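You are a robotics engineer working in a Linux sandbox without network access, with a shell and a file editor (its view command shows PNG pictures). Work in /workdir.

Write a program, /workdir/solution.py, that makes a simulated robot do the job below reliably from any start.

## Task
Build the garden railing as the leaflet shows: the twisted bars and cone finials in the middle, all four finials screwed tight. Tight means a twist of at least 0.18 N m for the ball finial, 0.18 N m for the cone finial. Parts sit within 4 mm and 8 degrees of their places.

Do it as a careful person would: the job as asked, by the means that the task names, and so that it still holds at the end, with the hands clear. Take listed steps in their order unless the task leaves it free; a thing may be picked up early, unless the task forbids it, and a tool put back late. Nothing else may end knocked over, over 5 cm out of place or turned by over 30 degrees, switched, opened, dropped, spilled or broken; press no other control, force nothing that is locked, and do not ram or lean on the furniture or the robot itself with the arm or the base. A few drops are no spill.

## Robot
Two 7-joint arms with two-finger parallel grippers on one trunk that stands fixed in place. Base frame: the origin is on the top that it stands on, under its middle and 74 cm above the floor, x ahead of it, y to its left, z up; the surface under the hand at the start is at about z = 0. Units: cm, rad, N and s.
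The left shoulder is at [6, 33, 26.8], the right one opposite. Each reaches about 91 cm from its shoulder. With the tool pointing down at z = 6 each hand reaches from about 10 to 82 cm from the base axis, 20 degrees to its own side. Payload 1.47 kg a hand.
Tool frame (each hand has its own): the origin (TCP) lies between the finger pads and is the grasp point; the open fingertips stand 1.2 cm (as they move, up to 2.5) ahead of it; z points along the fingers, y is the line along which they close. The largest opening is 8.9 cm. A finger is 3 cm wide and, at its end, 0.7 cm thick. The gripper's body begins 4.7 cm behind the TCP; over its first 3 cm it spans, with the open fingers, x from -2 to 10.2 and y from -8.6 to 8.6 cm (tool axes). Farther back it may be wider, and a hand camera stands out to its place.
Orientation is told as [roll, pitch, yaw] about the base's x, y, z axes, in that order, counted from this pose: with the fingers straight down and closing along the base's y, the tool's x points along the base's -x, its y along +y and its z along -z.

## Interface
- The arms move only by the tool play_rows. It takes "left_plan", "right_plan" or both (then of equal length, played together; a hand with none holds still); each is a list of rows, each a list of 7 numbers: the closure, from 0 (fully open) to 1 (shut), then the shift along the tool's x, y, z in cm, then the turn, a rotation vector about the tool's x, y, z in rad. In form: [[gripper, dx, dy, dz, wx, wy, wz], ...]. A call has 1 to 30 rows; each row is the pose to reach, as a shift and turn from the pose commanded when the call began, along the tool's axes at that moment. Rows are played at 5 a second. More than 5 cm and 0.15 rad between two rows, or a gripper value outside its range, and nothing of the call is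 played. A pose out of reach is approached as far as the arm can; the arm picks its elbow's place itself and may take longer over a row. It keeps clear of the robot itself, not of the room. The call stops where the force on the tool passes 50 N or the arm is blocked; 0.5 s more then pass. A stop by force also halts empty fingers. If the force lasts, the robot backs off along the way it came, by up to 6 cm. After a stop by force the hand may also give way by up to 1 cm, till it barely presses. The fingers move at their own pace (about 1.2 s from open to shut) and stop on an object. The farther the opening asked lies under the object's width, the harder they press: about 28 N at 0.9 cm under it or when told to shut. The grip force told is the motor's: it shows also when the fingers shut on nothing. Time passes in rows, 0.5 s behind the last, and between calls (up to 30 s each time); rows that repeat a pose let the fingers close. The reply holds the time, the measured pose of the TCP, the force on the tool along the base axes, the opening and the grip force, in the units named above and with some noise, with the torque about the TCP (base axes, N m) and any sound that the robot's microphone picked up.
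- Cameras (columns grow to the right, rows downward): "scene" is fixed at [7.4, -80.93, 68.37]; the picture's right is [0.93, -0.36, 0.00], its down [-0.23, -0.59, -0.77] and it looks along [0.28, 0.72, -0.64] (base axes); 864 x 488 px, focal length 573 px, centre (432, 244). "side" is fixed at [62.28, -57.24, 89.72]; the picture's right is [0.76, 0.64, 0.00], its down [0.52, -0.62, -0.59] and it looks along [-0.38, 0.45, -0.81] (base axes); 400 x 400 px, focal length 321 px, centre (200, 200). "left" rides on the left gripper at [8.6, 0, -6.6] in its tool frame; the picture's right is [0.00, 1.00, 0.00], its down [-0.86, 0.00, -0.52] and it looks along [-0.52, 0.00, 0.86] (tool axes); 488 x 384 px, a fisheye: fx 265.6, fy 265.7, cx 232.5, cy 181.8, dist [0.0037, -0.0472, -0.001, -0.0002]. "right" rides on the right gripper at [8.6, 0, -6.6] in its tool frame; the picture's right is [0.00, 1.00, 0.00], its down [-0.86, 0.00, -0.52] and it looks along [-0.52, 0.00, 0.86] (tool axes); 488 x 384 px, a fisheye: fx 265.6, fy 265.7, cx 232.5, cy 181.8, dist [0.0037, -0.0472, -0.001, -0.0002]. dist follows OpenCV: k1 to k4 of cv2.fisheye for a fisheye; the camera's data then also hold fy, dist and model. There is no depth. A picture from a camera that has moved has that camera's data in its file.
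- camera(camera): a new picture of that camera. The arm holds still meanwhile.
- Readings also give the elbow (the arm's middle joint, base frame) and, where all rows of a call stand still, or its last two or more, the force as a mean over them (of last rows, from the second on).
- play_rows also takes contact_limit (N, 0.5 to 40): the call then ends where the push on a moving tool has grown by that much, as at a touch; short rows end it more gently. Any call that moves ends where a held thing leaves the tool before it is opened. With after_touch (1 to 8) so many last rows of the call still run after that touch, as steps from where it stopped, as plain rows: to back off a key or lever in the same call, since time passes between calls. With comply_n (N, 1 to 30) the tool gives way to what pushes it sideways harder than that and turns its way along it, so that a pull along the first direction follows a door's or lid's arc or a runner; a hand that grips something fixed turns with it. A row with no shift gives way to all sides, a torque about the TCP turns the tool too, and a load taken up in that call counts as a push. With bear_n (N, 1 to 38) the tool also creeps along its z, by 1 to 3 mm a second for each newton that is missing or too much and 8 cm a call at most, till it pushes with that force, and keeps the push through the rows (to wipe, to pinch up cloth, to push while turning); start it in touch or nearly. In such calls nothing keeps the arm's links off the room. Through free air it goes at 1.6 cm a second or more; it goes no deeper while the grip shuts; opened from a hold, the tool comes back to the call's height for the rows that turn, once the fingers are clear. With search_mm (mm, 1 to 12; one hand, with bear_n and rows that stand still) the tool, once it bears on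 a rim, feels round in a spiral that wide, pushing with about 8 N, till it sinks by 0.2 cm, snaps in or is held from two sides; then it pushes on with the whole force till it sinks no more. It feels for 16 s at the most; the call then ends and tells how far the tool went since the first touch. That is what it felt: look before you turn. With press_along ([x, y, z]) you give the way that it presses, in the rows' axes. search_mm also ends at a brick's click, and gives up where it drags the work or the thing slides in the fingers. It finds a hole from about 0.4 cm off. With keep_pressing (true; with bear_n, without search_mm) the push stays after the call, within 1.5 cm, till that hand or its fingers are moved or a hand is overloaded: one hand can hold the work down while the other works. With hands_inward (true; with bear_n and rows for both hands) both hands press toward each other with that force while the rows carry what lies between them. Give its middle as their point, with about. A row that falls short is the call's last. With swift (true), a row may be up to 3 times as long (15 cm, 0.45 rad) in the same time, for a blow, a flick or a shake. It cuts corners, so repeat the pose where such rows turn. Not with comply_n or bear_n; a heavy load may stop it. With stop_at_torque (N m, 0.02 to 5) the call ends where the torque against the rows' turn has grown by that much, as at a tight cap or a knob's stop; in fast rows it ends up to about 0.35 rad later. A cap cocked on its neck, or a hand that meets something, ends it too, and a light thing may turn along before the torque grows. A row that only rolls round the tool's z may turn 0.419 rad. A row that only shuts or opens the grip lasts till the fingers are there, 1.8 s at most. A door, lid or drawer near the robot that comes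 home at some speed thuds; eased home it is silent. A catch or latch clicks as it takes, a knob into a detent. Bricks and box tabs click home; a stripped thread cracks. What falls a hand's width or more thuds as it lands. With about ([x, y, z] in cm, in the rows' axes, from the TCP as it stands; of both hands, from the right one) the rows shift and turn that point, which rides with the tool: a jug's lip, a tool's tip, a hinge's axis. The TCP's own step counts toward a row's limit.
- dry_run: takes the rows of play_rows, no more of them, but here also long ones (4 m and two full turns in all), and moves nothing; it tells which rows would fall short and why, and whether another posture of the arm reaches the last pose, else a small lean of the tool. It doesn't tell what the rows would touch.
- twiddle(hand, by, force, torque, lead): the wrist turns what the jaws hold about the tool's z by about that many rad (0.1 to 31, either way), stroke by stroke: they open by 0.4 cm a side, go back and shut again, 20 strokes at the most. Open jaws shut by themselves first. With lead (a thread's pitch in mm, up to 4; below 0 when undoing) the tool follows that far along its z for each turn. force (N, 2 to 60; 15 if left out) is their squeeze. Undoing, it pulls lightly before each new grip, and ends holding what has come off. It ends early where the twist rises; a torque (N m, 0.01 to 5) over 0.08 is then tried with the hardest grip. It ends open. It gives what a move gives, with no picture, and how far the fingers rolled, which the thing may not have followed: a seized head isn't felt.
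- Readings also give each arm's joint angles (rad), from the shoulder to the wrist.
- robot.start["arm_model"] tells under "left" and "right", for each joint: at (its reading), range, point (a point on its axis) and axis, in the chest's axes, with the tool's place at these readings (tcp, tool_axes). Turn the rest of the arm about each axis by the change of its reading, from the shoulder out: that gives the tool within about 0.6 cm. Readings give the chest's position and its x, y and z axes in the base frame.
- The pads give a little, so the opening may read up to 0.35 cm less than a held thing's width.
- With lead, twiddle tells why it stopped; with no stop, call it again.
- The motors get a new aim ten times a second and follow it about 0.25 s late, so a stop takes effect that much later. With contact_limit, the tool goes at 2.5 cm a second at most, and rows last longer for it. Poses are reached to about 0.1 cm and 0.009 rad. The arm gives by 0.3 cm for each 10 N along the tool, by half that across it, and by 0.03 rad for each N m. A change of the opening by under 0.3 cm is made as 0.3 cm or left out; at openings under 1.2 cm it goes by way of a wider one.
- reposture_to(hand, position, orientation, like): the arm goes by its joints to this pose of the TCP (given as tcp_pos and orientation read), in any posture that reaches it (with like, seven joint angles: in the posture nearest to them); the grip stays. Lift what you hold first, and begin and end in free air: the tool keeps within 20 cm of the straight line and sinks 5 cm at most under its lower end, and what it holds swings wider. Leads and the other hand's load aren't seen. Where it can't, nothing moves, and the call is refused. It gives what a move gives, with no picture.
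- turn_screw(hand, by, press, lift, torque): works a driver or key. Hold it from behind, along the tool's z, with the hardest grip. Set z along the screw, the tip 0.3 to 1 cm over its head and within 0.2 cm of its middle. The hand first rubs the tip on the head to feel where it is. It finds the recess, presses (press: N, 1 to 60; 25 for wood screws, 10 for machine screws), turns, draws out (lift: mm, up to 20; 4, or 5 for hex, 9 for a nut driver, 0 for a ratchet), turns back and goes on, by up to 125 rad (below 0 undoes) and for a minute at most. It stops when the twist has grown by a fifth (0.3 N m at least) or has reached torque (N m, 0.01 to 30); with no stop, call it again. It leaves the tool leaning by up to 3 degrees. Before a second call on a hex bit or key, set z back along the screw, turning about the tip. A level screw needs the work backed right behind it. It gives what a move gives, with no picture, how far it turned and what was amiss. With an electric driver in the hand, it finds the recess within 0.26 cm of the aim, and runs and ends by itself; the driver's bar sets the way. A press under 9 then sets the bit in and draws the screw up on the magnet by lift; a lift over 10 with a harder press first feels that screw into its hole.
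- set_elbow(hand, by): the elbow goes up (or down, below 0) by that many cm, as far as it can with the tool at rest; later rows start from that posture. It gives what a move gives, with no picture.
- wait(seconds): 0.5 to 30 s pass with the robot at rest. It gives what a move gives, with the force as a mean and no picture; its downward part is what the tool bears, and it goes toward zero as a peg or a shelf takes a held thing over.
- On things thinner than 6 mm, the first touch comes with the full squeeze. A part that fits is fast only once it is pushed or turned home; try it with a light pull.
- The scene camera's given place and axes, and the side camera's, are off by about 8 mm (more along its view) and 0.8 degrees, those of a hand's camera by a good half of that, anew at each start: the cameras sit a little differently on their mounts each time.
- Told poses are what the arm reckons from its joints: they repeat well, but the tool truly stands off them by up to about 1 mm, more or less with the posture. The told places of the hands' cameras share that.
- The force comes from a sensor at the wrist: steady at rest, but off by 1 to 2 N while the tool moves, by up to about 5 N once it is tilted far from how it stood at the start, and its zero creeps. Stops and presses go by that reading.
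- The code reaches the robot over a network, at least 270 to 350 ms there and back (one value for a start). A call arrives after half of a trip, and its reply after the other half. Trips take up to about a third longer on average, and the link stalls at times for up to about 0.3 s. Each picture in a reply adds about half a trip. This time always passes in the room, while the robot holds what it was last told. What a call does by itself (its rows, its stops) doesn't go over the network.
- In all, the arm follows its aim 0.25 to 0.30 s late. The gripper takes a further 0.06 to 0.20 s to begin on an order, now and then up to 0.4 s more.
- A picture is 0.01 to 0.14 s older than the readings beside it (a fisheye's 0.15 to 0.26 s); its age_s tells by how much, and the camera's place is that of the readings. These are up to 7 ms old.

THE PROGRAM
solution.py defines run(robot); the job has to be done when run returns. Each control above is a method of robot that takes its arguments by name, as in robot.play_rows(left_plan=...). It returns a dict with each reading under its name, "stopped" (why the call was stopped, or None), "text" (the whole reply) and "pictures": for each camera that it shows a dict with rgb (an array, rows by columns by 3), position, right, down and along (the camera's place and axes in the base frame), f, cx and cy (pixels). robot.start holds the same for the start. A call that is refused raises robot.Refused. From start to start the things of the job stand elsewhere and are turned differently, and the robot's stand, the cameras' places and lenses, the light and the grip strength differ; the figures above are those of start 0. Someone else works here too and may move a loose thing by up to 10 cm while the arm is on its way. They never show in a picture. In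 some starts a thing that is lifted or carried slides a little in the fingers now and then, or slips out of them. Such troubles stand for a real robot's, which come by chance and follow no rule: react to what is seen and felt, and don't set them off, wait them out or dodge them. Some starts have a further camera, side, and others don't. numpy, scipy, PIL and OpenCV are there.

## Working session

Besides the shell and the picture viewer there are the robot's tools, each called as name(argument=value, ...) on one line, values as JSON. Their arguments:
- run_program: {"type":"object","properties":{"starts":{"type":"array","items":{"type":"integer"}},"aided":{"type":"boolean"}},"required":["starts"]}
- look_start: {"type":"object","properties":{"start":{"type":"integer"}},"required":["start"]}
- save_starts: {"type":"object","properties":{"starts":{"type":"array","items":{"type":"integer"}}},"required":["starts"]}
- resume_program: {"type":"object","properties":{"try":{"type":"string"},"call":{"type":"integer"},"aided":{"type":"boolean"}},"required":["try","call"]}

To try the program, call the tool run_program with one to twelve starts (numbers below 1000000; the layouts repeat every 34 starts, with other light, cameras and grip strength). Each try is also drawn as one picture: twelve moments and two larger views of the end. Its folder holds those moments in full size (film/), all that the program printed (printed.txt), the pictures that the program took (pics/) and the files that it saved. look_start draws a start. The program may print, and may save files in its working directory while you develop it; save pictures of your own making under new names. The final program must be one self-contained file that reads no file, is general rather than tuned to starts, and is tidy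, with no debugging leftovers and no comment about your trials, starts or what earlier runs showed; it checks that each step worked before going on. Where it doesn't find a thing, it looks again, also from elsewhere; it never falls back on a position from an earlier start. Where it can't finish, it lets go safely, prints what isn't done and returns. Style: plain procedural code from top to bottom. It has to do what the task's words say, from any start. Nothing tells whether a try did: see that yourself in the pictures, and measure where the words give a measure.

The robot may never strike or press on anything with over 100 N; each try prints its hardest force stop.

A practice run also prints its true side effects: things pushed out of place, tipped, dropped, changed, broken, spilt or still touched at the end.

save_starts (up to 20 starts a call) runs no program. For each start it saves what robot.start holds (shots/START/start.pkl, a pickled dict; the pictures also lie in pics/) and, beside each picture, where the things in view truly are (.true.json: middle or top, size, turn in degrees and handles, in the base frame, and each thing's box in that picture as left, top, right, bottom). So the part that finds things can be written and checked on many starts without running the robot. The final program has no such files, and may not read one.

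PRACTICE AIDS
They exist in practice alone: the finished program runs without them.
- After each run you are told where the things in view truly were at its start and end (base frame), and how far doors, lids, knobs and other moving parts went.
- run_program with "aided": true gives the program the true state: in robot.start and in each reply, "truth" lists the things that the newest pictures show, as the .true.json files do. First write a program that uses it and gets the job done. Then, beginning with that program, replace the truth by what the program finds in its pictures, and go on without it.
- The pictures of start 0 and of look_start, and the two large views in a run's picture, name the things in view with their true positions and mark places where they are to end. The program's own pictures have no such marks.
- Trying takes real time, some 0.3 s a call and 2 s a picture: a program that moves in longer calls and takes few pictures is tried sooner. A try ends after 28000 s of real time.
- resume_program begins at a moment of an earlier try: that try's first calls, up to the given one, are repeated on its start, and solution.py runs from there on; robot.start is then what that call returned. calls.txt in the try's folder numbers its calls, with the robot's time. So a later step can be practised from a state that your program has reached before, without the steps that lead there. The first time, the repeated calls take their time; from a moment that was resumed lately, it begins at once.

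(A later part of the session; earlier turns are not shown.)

run_program(starts=[0], aided=true)

```text
start 0: the program ran to its end; ended at 167 s after 105 calls; force stops 0; side effects: none; picture: runs/006_start0/film.png
truly, at the start (base frame, cm): foot rail middle [28.2, 1.2, 2.3], turned -176.0 degrees; plain bar middle [41.8, 36.2, 10.3], turned -91.0 degrees; copper knuckle middle [11.6, -16.2, 1.5], turned 59.0 degrees; twisted bar middle [41.9, 41.2, 10.3], turned -91.0 degrees; copper knuckle middle [22.9, -14.6, 1.5], turned 48.0 degrees; twisted bar middle [41.7, 31.2, 10.3], turned -91.0 degrees; copper knuckle middle [25.4, -43.0, 1.5], turned -121.0 degrees; plain bar middle [41.6, 26.2, 10.3], turned -91.0 degrees; copper knuckle middle [17.1, -10.9, 1.5], turned 127.0 degrees; straight rail middle [38.4, -28.4, 1.6], turned -91.0 degrees; scrolled rail middle [50.2, -27.6, 1.6], turned 77.0 degrees; ball finial middle [41.1, 14.2, 1.2], turned 62.0 degrees; cone finial middle [32.8, 38.0, 1.2], turned -18.0 degrees; cone finial middle [16.7, 23.8, 1.2], turned 96.0 degrees; ball finial middle [26.9, 43.5, 1.2], turned -36.0 degrees; bar block middle [41.8, 33.7, 2.0], turned -91.0 degrees
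truly, at the end (base frame, cm): foot rail middle [28.2, 1.2, 2.3], turned -176.0 degrees; plain bar middle [41.8, 36.2, 10.3], turned -91.0 degrees; copper knuckle middle [11.6, -16.2, 1.5], turned 59.0 degrees; twisted bar middle [41.9, 41.2, 10.3], turned -91.0 degrees; copper knuckle middle [22.9, -14.6, 1.5], turned 48.0 degrees; twisted bar middle [24.2, 0.9, 10.7], turned -86.0 degrees; copper knuckle middle [25.4, -43.0, 1.5], turned -121.0 degrees; plain bar middle [41.6, 26.2, 10.3], turned -91.0 degrees; copper knuckle middle [17.1, -10.9, 1.5], turned 127.0 degrees; straight rail middle [38.4, -28.4, 1.6], turned -91.0 degrees; scrolled rail middle [50.2, -27.6, 1.6], turned 77.0 degrees; ball finial middle [41.1, 14.2, 1.2], turned 62.0 degrees; cone finial middle [32.8, 38.0, 1.2], turned -18.0 degrees; cone finial middle [16.7, 23.8, 1.2], turned 96.0 degrees; ball finial middle [26.9, 43.5, 1.2], turned -36.0 degrees; rail rest middle [41.6, -28.5, 0.6], turned -91.0 degrees
018  0.045 -0.05 ] [ 0.001 -0.002  0.003] [ 0.01 -0.03  0.01] [0. 0. 0.]
8 [ 0.032  0.035 -0.03 ] [ 0.001 -0.002  0.003] [-0.01 -0.01  0.01] [0. 0. 0.]
9 [ 0.02  -0.044 -0.01 ] [ 0.001 -0.003  0.002] [ 0.01  0.01 -0.01] [0.    0.    0.001]
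10 [-0.007 -0.005  0.   ] [-0.    -0.002  0.002] [0.01 0.01 0.01] [ 0.001 -0.001  0.001]
11 [ 0.038  0.042 -0.03 ] [ 0.001 -0.003  0.003] [-0.01 -0.02 -0.01] [0. 0. 0.]
12 [-0.019 -0.03  -0.03 ] [ 0.001 -0.003  0.002] [0.   0.01 0.01] [0.001 0.001 0.002]
13 [ 0.042  0.011 -0.02 ] [ 0.001 -0.002  0.004] [-0.01 -0.02 -0.01] [0. 0. 0.]
14 [-0.031 -0.02   0.   ] [ 0.001 -0.003  0.002] [0.01 0.02 0.01] [-0.     0.     0.002]
15 [-0.003  0.017 -0.04 ] [ 0.001 -0.003  0.002] [0. 0. 0.] [-0.     0.     0.002]
[136 #83] down [41.72, 31.2, 16.89] [-0.002, 0.0, 1.553] F [-0.1, 0.0, -0.1] T [-0.02, -0.01, 0.01] gap 3.52 0.1  []
[139 #85] grip [41.71, 31.2, 16.92] [-0.002, 0.0, 1.553] F [0.1, 0.1, -0.1] T [-0.03, 0.01, 0.0] gap 0.79 27.9  []
[141 #87] lift [41.68, 31.17, 22.88] [0.0, 0.0, 1.553] F [0.1, 0.1, -1.8] T [-0.01, 0.03, 0.0] gap 0.79 27.2  []
[142 #88] lift [41.71, 31.18, 22.88] [-0.002, 0.0, 1.553] F [0.1, 0.0, -1.5] T [-0.01, 0.03, 0.01] gap 0.79 27.8  []
[150 #94] near [24.57, -4.18, 22.7] [-0.002, 0.0, 1.644] F [0.1, 0.0, -1.3] T [0.0, 0.03, 0.01] gap 0.79 28.2  []
[150 #94] in hand [ 0.     0.042 16.12 ] [-0.139  0.021 16.119] 0.6666666666666666 [-0.003  0.01   0.014]
[150 #94] foot [28.171  1.119 -0.   ] 0.8220140515222483
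[154 #97] err [ 4.042 -0.027  5.14 ]
[158 #98] ins [24.16, 0.85, 18.14] [-0.007, 0.012, 1.634] F [-0.1, 0.2, -1.3] T [-0.04, 0.01, 0.01] gap 0.79 28.5  []
[158 #98] at [3.928 0.019 2.021]
[160 #100] w [24.16, 0.85, 18.12] [-0.007, 0.012, 1.634] F [-0.2, 0.1, -1.3] T [-0.03, 0.0, 0.0] gap 0.79 28.1  []
[162 #101] bear [24.23, 0.63, 17.28] [-0.005, 0.016, 1.635] F [-1.0, 1.8, 8.7] T [0.06, 0.16, 0.02] gap 0.79 28.0  []
[162 #101] at [3.908 0.308 1.161]
[166 #105] [{'name': 'plain bar', 'centre': [41.8, 36.2, 10.3], 'size': [1.2, 1.2, 19.0], 'yaw': -91.0, 'tilt': 0, 'foot_top_z': [0.8, 19.8]}, {'name': 'twisted bar', 'centre': [41.9, 41.2, 10.3], 'size': [1.5, 1.5, 19.0], 'yaw': -91.0, 'tilt': 0, 'foot_top_z': [0.8, 19.8]}, {'name': 'twisted bar', 'centre': [24.2, 0.9, 10.7], 'size': [1.5, 1.5, 19.0], 'yaw': -86.0, 'tilt': 0, 'foot_top_z': [1.2, 20.2]}, {'name': 'plain bar', 'centre': [41.6, 26.2, 10.3], 'size': [1.2, 1.2, 19.0], 'yaw': -91.0, 'tilt': 0, 'foot_top_z': [0.8, 19.8]}]
real time 151 cpu 2
```

```bash
cd /workdir; ls; ls dev runs data tmp; cat dev/build.sh; cat dev/p1_shapes.py
```

```text
data
dev
pics
runs
shots
solution.py
start0
tmp
data:
cal0.pkl
cal17.pkl
cal2.pkl
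cal6.pkl
close0.pkl

dev:
base0.py
base1.py
build.sh
e1.py
exp_common.py
hooks.py
p1_shapes.py
p2_motion.py
p3_vision.py
vis0.py

runs:
003_start0
004_start0
004_start17
004_start2
004_start6
005_start0
006_start0

tmp:
a.png
b.png
ikemu.py
kin.py
m_foot.py
m_parts.py
mont.py
show.py
t1.py
#!/bin/bash
cd /workdir/dev; cat p1_shapes.py p2_motion.py p3_vision.py hooks.py "$@" > ../solution.py
"""Builds the garden railing of the leaflet with two arms and their hand cameras.

Order of work: twisted bars, plain bars, straight rail, knuckles, scrolled rail, cone finials, ball finials.
Every part is located by fitting its outline to pictures, measured again in the fingers, and checked in its place.
Lengths are in cm, angles in rad. A pose is a 4 x 4 matrix in the base frame.
"""
import cv2
import numpy as np
from scipy.spatial.transform import Rotation

HANDS = ("left", "right")
S = {}  # what the program knows: robot, readings, commanded poses, camera mounts and the things on the table


class Stuck(Exception):
    """A step could not be done."""


# ---------------------------------------------------------------- poses

UP = np.array([0.0, 0.0, 1.0])
DOWNWARD = np.diag([-1.0, 1.0, -1.0])


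def turn(vector):
    return cv2.Rodrigues(np.asarray(vector, float))[0]


def turn_vector(matrix):
    return Rotation.from_matrix(matrix).as_rotvec()


def pose(place=(0, 0, 0), axes=None):
    result = np.eye(4)
    result[:3, 3] = place
    if axes is not None:
        result[:3, :3] = axes
    return result


def flat_pose(x, y, z, yaw):
    return pose((x, y, z), turn((0, 0, yaw)))


def tool_pose(place, yaw, pitch=0.0, roll=0.0):
    return pose(place, turn((0, 0, yaw)) @ turn((0, pitch, 0)) @ turn((roll, 0, 0)) @ DOWNWARD)


def inverse(frame):
    return pose(-frame[:3, :3].T @ frame[:3, 3], frame[:3, :3].T)


def apply(frame, points):
    return np.asarray(points, float) @ frame[:3, :3].T + frame[:3, 3]


def shifted(frame, by):
    return pose(frame[:3, 3] + by, frame[:3, :3])


def raised(frame, by):
    return shifted(frame, UP * by)


def nudged(frame, six):
    """The frame, shifted along and turned about its own axes."""
    return frame @ pose(six[:3], turn(six[3:6]))


def between(first, second, share):
    step = turn_vector(first[:3, :3].T @ second[:3, :3])
    return pose(first[:3, 3] * (1 - share) + second[:3, 3] * share, first[:3, :3] @ turn(step * share))


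def apart(first, second):
    """Distance and angle between two poses."""
    return norm(first[:3, 3] - second[:3, 3]), norm(turn_vector(first[:3, :3].T @ second[:3, :3]))


def norm(vector):
    return float(np.linalg.norm(vector))


def wrap(angle, period=2 * np.pi):
    return (angle + period / 2) % period - period / 2


def heading(vector):
    return float(np.arctan2(vector[1], vector[0]))


def lean(frame):
    return float(np.arccos(np.clip(frame[2, 2], -1, 1)))


def aligning(axis, wanted):
    """The smallest turn that takes one direction to another."""
    cross = np.cross(axis, wanted)
    return turn(cross / max(norm(cross), 1e-9) * np.arctan2(norm(cross), axis @ wanted))


# ---------------------------------------------------------------- shapes of the parts

SOCKET_X = (-12.0, -4.0, 4.0, 12.0)
SOCKET_TOP, SOCKET_FLOOR = 4.6, 2.6
BAR_BODY, BAR_LENGTH, PIN_RADIUS = 13.4, 19.0, 0.4
RAIL_THICK, KNUCKLE_HIGH = 0.8, 3.0
BLOCK_X, BLOCK_TOP, BLOCK_FLOOR = (-7.5, -2.5, 2.5, 7.5), 4.0, 0.8
LEAFLET_HALF, LEAFLET_DEEP, LEAFLET_HIGH = 21.0, 18.6, 26.5
PROFILES = {  # (radius, height) from the foot up
    "knuckle": [(0.91, 0), (1.12, 0.5), (1.28, 1), (1.35, 1.5), (1.28, 2), (1.12, 2.5), (0.91, 3)],
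    "ball": [(1.15, 0), (1.15, 0.3), (0.72, 0.92), (0.7, 1.2), (0.88, 1.5), (1.13, 1.8), (1.31, 2.2), (1.35, 2.55),
             (1.28, 3), (1.11, 3.3), (0.86, 3.6), (0.52, 3.8), (0.1, 3.9)],
    "cone": [(1.15, 0), (1.15, 0.3), (0.72, 0.9), (0.71, 1.2), (0.92, 1.5), (1.18, 1.8), (1.29, 2.1), (1.27, 2.4),
             (1.08, 3), (0.9, 3.5), (0.13, 5.5)],
}


def rectangle(half_x, half_y, x=0.0, y=0.0):
    return [(x - half_x, y - half_y), (x + half_x, y - half_y), (x + half_x, y + half_y), (x - half_x, y + half_y)]


def circle(radius, count=24, x=0.0, y=0.0):
    return [(x + radius * np.cos(a), y + radius * np.sin(a)) for a in np.arange(count) * 2 * np.pi / count]


def level(polygon, z):
    return np.array([[x, y, z] for x, y in polygon], float)


def prism(polygon, low, high):
    return np.vstack([level(polygon, low), level(polygon, high)])


def lathed(profile):
    return [np.vstack([level(circle(a[0]), a[1]), level(circle(b[0]), b[1])]) for a, b in zip(profile, profile[1:])]


def shape(solids, holes=(), colour=(1.0, 0.3, -0.3)):
    """Convex solids and the rims of dark holes; colour weighs R, G, B so that the part is darker than wood."""
    ends = np.cumsum([0] + [len(piece) for piece in (*solids, *holes)])
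    index = [np.arange(a, b) for a, b in zip(ends, ends[1:])]
    return {"points": np.vstack([*solids, *holes]), "solids": index[:len(solids)], "holes": index[len(solids):],
            "colour": np.float32(colour)}


def make_shapes():
    feet = [prism([(x - 1.48, -5), (x, -6.77), (x + 1.48, -5), (x + 1.48, 5), (x, 6.77), (x - 1.48, 5)], 0, 0.9)
            for x in (-14.04, 14.04)]
    sockets = [prism(rectangle(1.3, 1.3, x), 2.6, SOCKET_TOP) for x in SOCKET_X]
    rail_holes = [level(circle(0.48, 16, x), RAIL_THICK) for x in SOCKET_X]
    scrolls = [prism(circle(1.6, 20, x, 1.6), -1.2, 1.2)[:, [0, 2, 1]] for x in (-14, 14)]
    brass = (0.0, -0.25, 1.6)
    return {
        "foot": shape([prism(rectangle(16, 1.6), 0.9, 2.6), *feet, *sockets],
                      [level(rectangle(0.68, 0.68, x), SOCKET_TOP) for x in SOCKET_X]),
        "bar": shape([prism(rectangle(0.6, 0.6), 0, BAR_BODY), prism(circle(PIN_RADIUS, 16), BAR_BODY, BAR_LENGTH)]),
        "straight": shape([prism(rectangle(13.8, 1.2), 0, RAIL_THICK)], rail_holes),
        "scrolled": shape([prism(rectangle(14, 1.2), 0, RAIL_THICK), *scrolls], rail_holes),
        "knuckle": shape(lathed(PROFILES["knuckle"]), [level(circle(0.46), KNUCKLE_HIGH)], (-0.7, 1.2, 0.8)),
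        "ball": shape(lathed(PROFILES["ball"]), (), brass),
        "cone": shape(lathed(PROFILES["cone"]), (), brass),
        "block": shape([prism(rectangle(10.5, 3.75), 0, BLOCK_TOP)], (), (-0.4, -0.5, -0.1)),
    }


SHAPES = make_shapes()
BOXES = {  # what the hands keep clear of: (middle, half sizes, rounding) in the thing's own frame
    "foot": [((0, 0, 2.3), (16, 1.6, 2.3), 0), ((-14, 0, 0.5), (1.5, 6.8, 0.5), 0), ((14, 0, 0.5), (1.5, 6.8, 0.5), 0)],
    "bar": [((0, 0, 6.7), (0.1, 0.1, 6.1), 0.65), ((0, 0, 16), (0, 0, 2.65), 0.45)],
    "straight": [((0, 0, 0.4), (13.8, 1.2, 0.4), 0)],
    "scrolled": [((0, 0, 0.4), (14, 1.2, 0.4), 0), ((-14, 0, 1.6), (1.6, 1.2, 1.6), 0), ((14, 0, 1.6), (1.6, 1.2, 1.6), 0)],
    "knuckle": [((0, 0, 1.5), (0, 0, 0.4), 1.35)],
    "ball": [((0, 0, 1.7), (0, 0, 0.9), 1.35)],
    "cone": [((0, 0, 1.6), (0, 0, 0.8), 1.3), ((0, 0, 4), (0, 0, 0.9), 0.7)],
    "block": [((0, 0, 2), (10.5, 3.75, 2), 0)],
    "rest": [((-8, 0, 0.6), (0.6, 5, 0.6), 0), ((8, 0, 0.6), (0.6, 5, 0.6), 0), ((0, 0, 0.2), (8, 1.5, 0.2), 0)],
}


def tip_ahead(gap):
    """How far the fingertips stand ahead of the TCP at this opening."""
    return 5.5 * np.sqrt(1 - (gap / 11 - 0.16) ** 2) - 3.0


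def finger_solids(gap):
    tip, inner = tip_ahead(gap), gap / 2
    finger = [prism(rectangle(1.5, 0.35, 0, inner + 0.35), tip - 1.6, tip),
              prism(rectangle(1.5, 0.7, 0, inner + 0.7), tip - 4.5, tip - 1.6),
              np.vstack([level(rectangle(1.5, 1.0, 0, inner + 1.3), tip - 4.3),
                         level(rectangle(1.5, 2.0, 0, inner + 2.2), tip - 7.3)])]
    return [piece * (1, side, 1) for piece in finger for side in (1, -1)]


PALM = np.vstack([level(rectangle(2, 4.2), -4.7), level(rectangle(2.3, 5.2), -8), level(rectangle(3.7, 4.5), -13)])
```

```bash
cd /workdir; cat dev/p2_motion.py
```

```text
# ---------------------------------------------------------------- arms: kinematics and clearance

OPEN = 8.88
LENS = pose((8.6, 0, -6.6), np.array([[0, 1, 0], [-0.8559, 0, -0.5172], [-0.5172, 0, 0.8559]]).T)


def load_arms(start):
    for hand in HANDS:
        model = start["arm_model"][hand]
        axes = np.array(model["axis"], float)
        axes /= np.linalg.norm(axes, axis=1)[:, None]
        left, _, right = np.linalg.svd(np.array(model["tool_axes"], float).T)
        S["arm"][hand] = {"axes": axes, "cross": np.array([np.cross(np.eye(3), axis) for axis in axes]),
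                          "points": np.array(model["point"], float), "at": np.array(model["at"], float),
                          "range": np.array(model["range"], float), "tool": pose(model["tcp"], left @ right),
                          "chest": np.array(start["chest position"], float)}


def shoulder(hand):
    return S["arm"][hand]["points"][0] + S["arm"][hand]["chest"]


def chain(hand, joints):
    """For each row of joint angles: a point on every joint axis, the axes, and the tool's pose."""
    arm = S["arm"][hand]
    axes, place = np.tile(np.eye(3), (len(joints), 1, 1)), np.tile(arm["chest"], (len(joints), 1))
    points, directions = [], []
    for k in range(7):
        point, cross, angle = arm["points"][k], arm["cross"][k], (joints[:, k] - arm["at"][k])[:, None, None]
        points.append(axes @ point + place)
        directions.append(axes @ arm["axes"][k])
        axes = axes @ (np.eye(3) + np.sin(angle) * cross + (1 - np.cos(angle)) * (cross @ cross))
        place = points[-1] - axes @ point
    tools = np.tile(np.eye(4), (len(joints), 1, 1))
    tools[:, :3, :3], tools[:, :3, 3] = axes, place
    return np.stack(points, 1), np.stack(directions, 1), tools @ arm["tool"]


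def solve(hand, joints, goals, rounds, weights=np.ones(7)):
    """Damped least squares from the given angles; returns the angles and whether they reach the goals."""
    joints = joints.copy()
    for _ in range(rounds + 1):
        points, axes, tools = chain(hand, joints)
        miss = np.hstack([(goals[:, :3, 3] - tools[:, :3, 3]) / 30,
                          turn_vector(goals[:, :3, :3] @ tools[:, :3, :3].transpose(0, 2, 1))])
        jacobian = np.concatenate([np.cross(axes, tools[:, None, :3, 3] - points) / 30, axes], 2)
        weighted = jacobian * weights[:, None]
        square = jacobian.transpose(0, 2, 1) @ weighted + 2e-4 * np.eye(6)
        step = (weighted @ np.linalg.solve(square, miss[:, :, None]))[:, :, 0]
        joints += step * np.minimum(1, 0.5 / np.maximum(abs(step).max(1), 1e-9))[:, None]
    return joints, np.linalg.norm(miss, axis=1) < 0.004


def slack(hand, joints):
    """How far each posture is from a joint's end or from a stretched elbow."""
    ends = S["arm"][hand]["range"]
    return np.minimum(np.minimum(joints - ends[:, 0], ends[:, 1] - joints).min(-1), joints[..., 3] - 0.42)


def postures(hand, goals, swivels):
    """Elbow-up postures for the goals, with the upper arm's roll held at the given swivels."""
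    arm = S["arm"][hand]
    joints = np.tile([0, -0.2, 0, 1.9, 0, 1.4, 0.0], (len(goals), 1))
    joints[:, 2] = swivels
    wrist, now = goals[:, :3, 3] - 20 * goals[:, :3, 2] - shoulder(hand), chain(hand, joints)[2][:, :3, 3] - shoulder(hand)
    joints[:, 0] = wrap(np.arctan2(wrist[:, 1], wrist[:, 0]) - np.arctan2(now[:, 1], now[:, 0])) * arm["axes"][0, 2]
    _, axes, tools = chain(hand, joints)
    twist = tools[:, :3, :3].transpose(0, 2, 1) @ goals[:, :3, :3]
    joints[:, 6] = (np.arctan2(twist[:, 1, 0] - twist[:, 0, 1], twist[:, 0, 0] + twist[:, 1, 1])
                    * (axes[:, 6] * tools[:, :3, 2]).sum(1))
    joints, good = solve(hand, joints, goals, 16, np.array([1, 1, 0, 1, 1, 1, 1.0]))
    joints[:, [0, 4, 6]] = wrap(joints[:, [0, 4, 6]])
    return joints, good


def follow(hand, joints, starts, goals, steps):
    """The postures that the arm passes on straight tool moves, and whether it gets through."""
    passed, good = [], np.ones(len(joints), bool)
    spin = turn_vector(starts[:, :3, :3].transpose(0, 2, 1) @ goals[:, :3, :3])
    for share in np.arange(1, steps + 1) / steps:
        now = starts * (1 - share) + goals * share
        now[:, :3, :3] = starts[:, :3, :3] @ Rotation.from_rotvec(spin * share).as_matrix()
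        before = joints
        joints, reached = solve(hand, joints, now, 3)
        good &= reached & (abs(joints - before).max(1) < 0.7) & (slack(hand, joints) > 0.06)
        passed.append(joints)
    return np.stack(passed, 1), good


def hand_spheres(gap):
    """Spheres (x, y, z, radius) that cover the gripper, in the tool frame."""
    tip, inner = tip_ahead(gap), gap / 2
    spheres = [(x, side * (inner + out), tip - back, radius) for side in (1, -1)
               for out, back, radius, xs in ((0.35, 0.35, 0.36, (-1.2, -0.4, 0.4, 1.2)), (0.35, 1.1, 0.4, (-1.15, 0, 1.15)),
                                             (0.7, 2.2, 0.8, (-0.85, 0.85)), (0.7, 3.5, 0.9, (-0.8, 0.8)),
                                             (1.4, 5.0, 1.4, (-0.6, 0.6)), (2.8, 6.6, 1.9, (0,)))
               for x in xs]
    spheres += [(0, y, -6.7, 2.1) for y in (-3, -1, 1, 3)] + [(0, y, -10, 3.2) for y in (-3.2, 0, 3.2)]
    spheres += [(0, 0, z, 4.6) for z in (-13.5, -18, -22, -26)] + [(0, y, -15, 1.6) for y in (-5.2, 5.2)]
    spheres += [(-3.9, y, z, 1.7) for y in (-0.9, 0.9) for z in (-8.7, -11)]
    spheres += [(8.8, 0, -7.1, 2.3), (6.6, 0, -9.4, 1.4), (4.6, 0, -10.9, 1.4)]
    return np.array(spheres, float)


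def load_spheres(kind, held):
    """Spheres that cover a part held at this pose in the tool frame."""
    if kind in PROFILES:
        own = np.array([(0, 0, z, r) for r, z in PROFILES[kind] if r - 0.3 < z < PROFILES[kind][-1][1] - r + 0.3])
    elif kind == "bar":
        own = np.array([(0, 0, z, 0.7) for z in np.linspace(0.7, 18.3, 14)])
    else:
        own = [(x, y, 0.4, 0.45) for x in np.linspace(-13.4, 13.4, 21) for y in (-0.8, 0.8)]
        own = np.array(own + [(x, 0, 1.7, 1.7) for x in (-14, 14) if kind == "scrolled"])
    return np.column_stack([apply(held, own[:, :3]), own[:, 3]])


def link_spheres(points, axes):
    """Spheres along forearm and wrist (the first seven) and upper arm, for the output of chain."""
    base, elbow, wrist = points[:, 1], points[:, 3], points[:, 5]
    centres = [wrist, wrist + 5 * axes[:, 5], wrist - 5 * axes[:, 5]]
    centres += [wrist + (elbow - wrist) * share for share in (0.2, 0.4, 0.6, 0.8)]
    centres += [elbow + 4 * axes[:, 3], elbow - 4 * axes[:, 3], elbow * 0.7 + base * 0.3, elbow * 0.4 + base * 0.6]
    return np.stack(centres, 1), np.array([5.5, 5, 5, 6.5, 6.5, 7, 7.5, 7, 7, 7.5, 7.5])


def other(hand):
    return HANDS[1 - HANDS.index(hand)]


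def obstacles(hand, skip=(), alone=False):
    """Rounded boxes (frame, half sizes, rounding) for all things and for the other arm."""
    boxes = []
    for thing in S["things"]:
        if not any(thing is left_out for left_out in skip) and thing["pose"] is not None:
            boxes += [(thing["pose"] @ pose(middle), half, rounding) for middle, half, rounding in BOXES[thing["kind"]]]
    boxes += S["room"]
    boxes += [(pose((0, 0, 4)), (0, 0, 4), 5.5), (pose((-3, 0, 10)), (6, 2, 0.5), 2), (pose((-6, 0, 45)), (4, 0, 35), 3)]
    boxes.append((pose(shoulder(other(hand)) * (1, 1, 0.5)), (0, 0, 14), 8))
    if not alone:
        points, axes, tools = chain(other(hand), joints_now(other(hand))[None])
        centres, radii = link_spheres(points, axes)
        boxes += [(pose(centre), (0, 0, 0), radius + 2) for centre, radius in zip(centres[0], radii)]
        boxes.append((tools[0] @ pose((2.5, 0, -12)), (5, 5, 12), 4.5))
    return boxes


def box_distance(boxes, centres):
    """Distance of each point from the nearest box."""
    nearest = np.full(centres.shape[:-1], np.inf, np.float32)
    centres = centres.astype(np.float32)
    for frame, half, rounding in boxes:
        out = abs((centres - np.float32(frame[:3, 3])) @ np.float32(frame[:3, :3])) - np.float32(half)
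        inside = np.minimum(np.maximum(np.maximum(out[..., 0], out[..., 1]), out[..., 2]), 0)
        np.maximum(out, 0, out=out)
        np.minimum(nearest, np.sqrt(np.einsum("...k,...k", out, out)) + inside - rounding, out=nearest)
    return nearest


def clearance(hand, joints, spheres, boxes, floor=0.0):
    """For each posture, the least room that the arm with these tool spheres has; floor counts the table as lower."""
    points, axes, tools = chain(hand, joints)
    links, link_radii = link_spheres(points, axes)
    centres = np.concatenate([spheres[:, :3] @ tools[:, :3, :3].transpose(0, 2, 1) + tools[:, None, :3, 3], links], 1)
    radii = np.concatenate([spheres[:, 3] + np.clip(-spheres[:, 2] - 3, 0, 10) * 0.06, link_radii + 0.8])
    room = np.minimum(box_distance(boxes, centres), centres[..., 2] + floor) - radii
    base = shoulder(hand)
    column = [(pose(base * (1, 1, 0.5)), (0, 0, 12), 5.2), (pose(base * (1, 1, 0)), (4, 4, 0), 2.2), (pose(base), (0, 0, 2), 8)]
    own = box_distance(column, centres[:, :-6]) - radii[:-6]
    upper = (np.linalg.norm(centres[:, :len(spheres) + 3, None] - links[:, None, -4:], axis=3).min(2)
             - radii[:len(spheres) + 3] - 6)
    return np.minimum(room.min(1), np.minimum(own.min(1), upper.min(1)))


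def choose(hand, options, gap, load=None, skip=(), alone=False, floor=1.5, swivels=(0, 0.5, -0.5, 1.1, -1.1)):
    """Ranks options {"path": tool poses, "cost": number} by whether the arm can follow them, and by their room."""
    spheres = hand_spheres(gap) if load is None else np.vstack([hand_spheres(gap), load])
    boxes, ranked = obstacles(hand, skip, alone), {}
    for swivel in swivels:
        todo = [k for k in range(len(options)) if k not in ranked or ranked[k]["room"] < 1.0]
        if not todo:
            break
        paths = np.array([options[k]["path"] for k in todo])
        joints, good = postures(hand, paths[:, 0], swivel)
        good &= slack(hand, joints) > 0.1
        todo, paths, passed = np.array(todo)[good], paths[good], joints[good][:, None]
        if not len(todo):
            continue
        good = np.ones(len(todo), bool)
        for leg in range(paths.shape[1] - 1):
            distance, angle = np.max([apart(path[leg], path[leg + 1]) for path in paths], 0)
            steps = int(np.clip(max(distance / 2.5, angle / 0.25), 1, 8))
            more, through = follow(hand, passed[:, -1], paths[:, leg], paths[:, leg + 1], steps)
            passed, good = np.concatenate([passed, more], 1), good & through
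        for k, row in zip(todo[good], passed[good]):
            room, ease = clearance(hand, row, spheres, boxes, floor).min(), slack(hand, row).min()
            score = 2 * min(room, 1.0) + 0.3 * min(room, 3.0) + 2 * min(ease, 0.4) - 0.3 * abs(swivel) - options[k]["cost"]
            if k not in ranked or score > ranked[k]["score"]:
                ranked[k] = dict(options[k], hand=hand, joints=row[0], room=room, score=score)
    return sorted(ranked.values(), key=lambda option: -option["score"])


# ---------------------------------------------------------------- arms: moves

def keep(reply):
    S["reply"] = reply
    return reply


def reading(hand, name):
    return np.array(S["reply"][f"{hand}_{name}"], float)


def joints_now(hand):
    return reading(hand, "joint angles")


def gap_now(hand):
    return float(reading(hand, "finger_gap"))


def tool_now(hand):
    roll, pitch, yaw = reading(hand, "orientation")
    return tool_pose(reading(hand, "tcp_pos"), yaw, pitch, roll)


def pause(seconds=0.5):
    return keep(S["robot"].wait(seconds=seconds))


def play(hand, poses, gap=None, **how):
    """Plays one row per pose. Returns why the call was stopped, or None."""
    if gap is not None:
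        S["closure"][hand] = float(np.clip(1 - gap / OPEN, 0, 1))
    steps = [inverse(S["aim"][hand]) @ goal for goal in poses]
    rows = [[S["closure"][hand], *map(float, step[:3, 3]), *map(float, turn_vector(step[:3, :3]))] for step in steps]
    reply = keep(S["robot"].play_rows(**{f"{hand}_plan": rows}, **how))
    distance, angle = apart(tool_now(hand), poses[-1])
    astray = reply["stopped"] or "bear_n" in how or distance > 0.5 or angle > 0.03
    S["aim"][hand] = tool_now(hand) if astray else poses[-1]
    return reply["stopped"]


def slide(hand, goal, gap=None, step=2.5, **how):
    """A straight tool move. Returns why it was stopped, or None."""
    start = S["aim"][hand]
    distance, angle = apart(start, goal)
    count = int(np.ceil(max(distance / step, angle / 0.12, 1e-6)))
    poses = [between(start, goal, (k + 1) / count) for k in range(count)]
    for first in range(0, count, 24):
        stopped = play(hand, poses[first:first + 24], gap, **how)
        if stopped:
            return stopped
    return None


def set_gap(hand, gap):
    play(hand, [S["aim"][hand]], gap)
    return gap_now(hand)


def hoists(hand, joints, tool, heights):
    """Straight ways from a pose up to the given heights, upright or drawn in toward the shoulder."""
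    inward = (shoulder(hand) - tool[:3, 3]) * (1, 1, 0)
    far = norm(inward)
    ways = []
    for height in heights:
        rise = max(height - tool[2, 3], 0)
        pull = np.clip(far - np.sqrt(max(60 ** 2 - max(height - 2, 0) ** 2, 400)) - 6, 0, rise) if far > 30 else -min(30 - far, rise / 2)
        ways += [raised(tool, rise), shifted(raised(tool, rise), inward / far * pull)]
    ways = np.array(ways)
    passed, good = follow(hand, np.tile(joints, (len(ways), 1)), np.tile(tool, (len(ways), 1, 1)), ways, 8)
    good |= np.linalg.norm(ways[:, :3, 3] - tool[:3, 3], axis=1) < 0.01
    return ways, passed, good


def route(hand, joints, goal, load=None, skip=()):
    """The lowest clear way to a posture: up, across by the joints, down. Returns (room, top, top posture, top)."""
    gap = max(gap_now(hand), OPEN * (1 - S["closure"][hand]))
    spheres = hand_spheres(gap) if load is None else np.vstack([hand_spheres(gap), load])
    boxes, start = obstacles(hand, skip), S["aim"][hand]
    heights = [h for h in range(8, 60, 4) if h > min(start[2, 3], goal[2, 3]) - 4]
    ends = []
    for posture, tool in ((joints_now(hand), start), (joints, goal)):
        ways, passed, good = hoists(hand, posture, tool, heights)
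        least = min(clearance(hand, posture[None], spheres, boxes)[0] - 0.2, 1.0)
        ends.append((ways, passed, good, least))
    best = None
    for k in range(len(heights)):
        tops = []
        for ways, passed, good, least in ends:
            tops += [(ways[n], passed[n, -1]) for n in (2 * k, 2 * k + 1)
                     if good[n] and clearance(hand, passed[n], spheres, boxes).min() >= least][:1]
        if len(tops) < 2:
            continue
        (first, from_joints), (second, to_joints) = tops
        shares = np.linspace(0, 1, int(6 + 9 * abs(to_joints - from_joints).max()))[:, None]
        room = clearance(hand, from_joints + (to_joints - from_joints) * shares, spheres, boxes).min()
        if best is None or room > best[0] + 0.3:
            best = (room, first, to_joints, second)
        if room > 2.5:
            break
    return best


def travel(hand, option, load=None, skip=()):
    """Takes the hand to the first pose of a ranked option. Returns whether it got there."""
    goal = option["path"][0]
    way = route(hand, option["joints"], goal, load, skip)
    if way is None or way[0] < 0.6:
        return False
    _, first, joints, second = way
    if apart(first, S["aim"][hand])[0] > 0.3 and slide(hand, first, step=4):
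        return False
    roll, pitch, yaw = Rotation.from_matrix(second[:3, :3] @ DOWNWARD).as_euler("xyz")
    try:
        reply = keep(S["robot"].reposture_to(hand=hand, position=[float(v) for v in second[:3, 3]],
                                             orientation=[float(roll), float(pitch), float(yaw)],
                                             like=[float(v) for v in joints]))
    except S["robot"].Refused as refusal:
        debug("refused", refusal)
        return False
    S["aim"][hand] = tool_now(hand) if reply["stopped"] else second
    if reply["stopped"] or (apart(second, goal)[0] > 0.01 and slide(hand, goal, step=4)):
        return False
    return apart(tool_now(hand), goal)[0] < 0.5


def go(ranked, load=None, skip=(), least=0.0, tries=5):
    """Travels to the best option that has room and a clear way, and returns it; None if there is none."""
    for option in [option for option in ranked if option["room"] > least][:tries]:
        if travel(option["hand"], option, load, skip):
            return option
    return None
```

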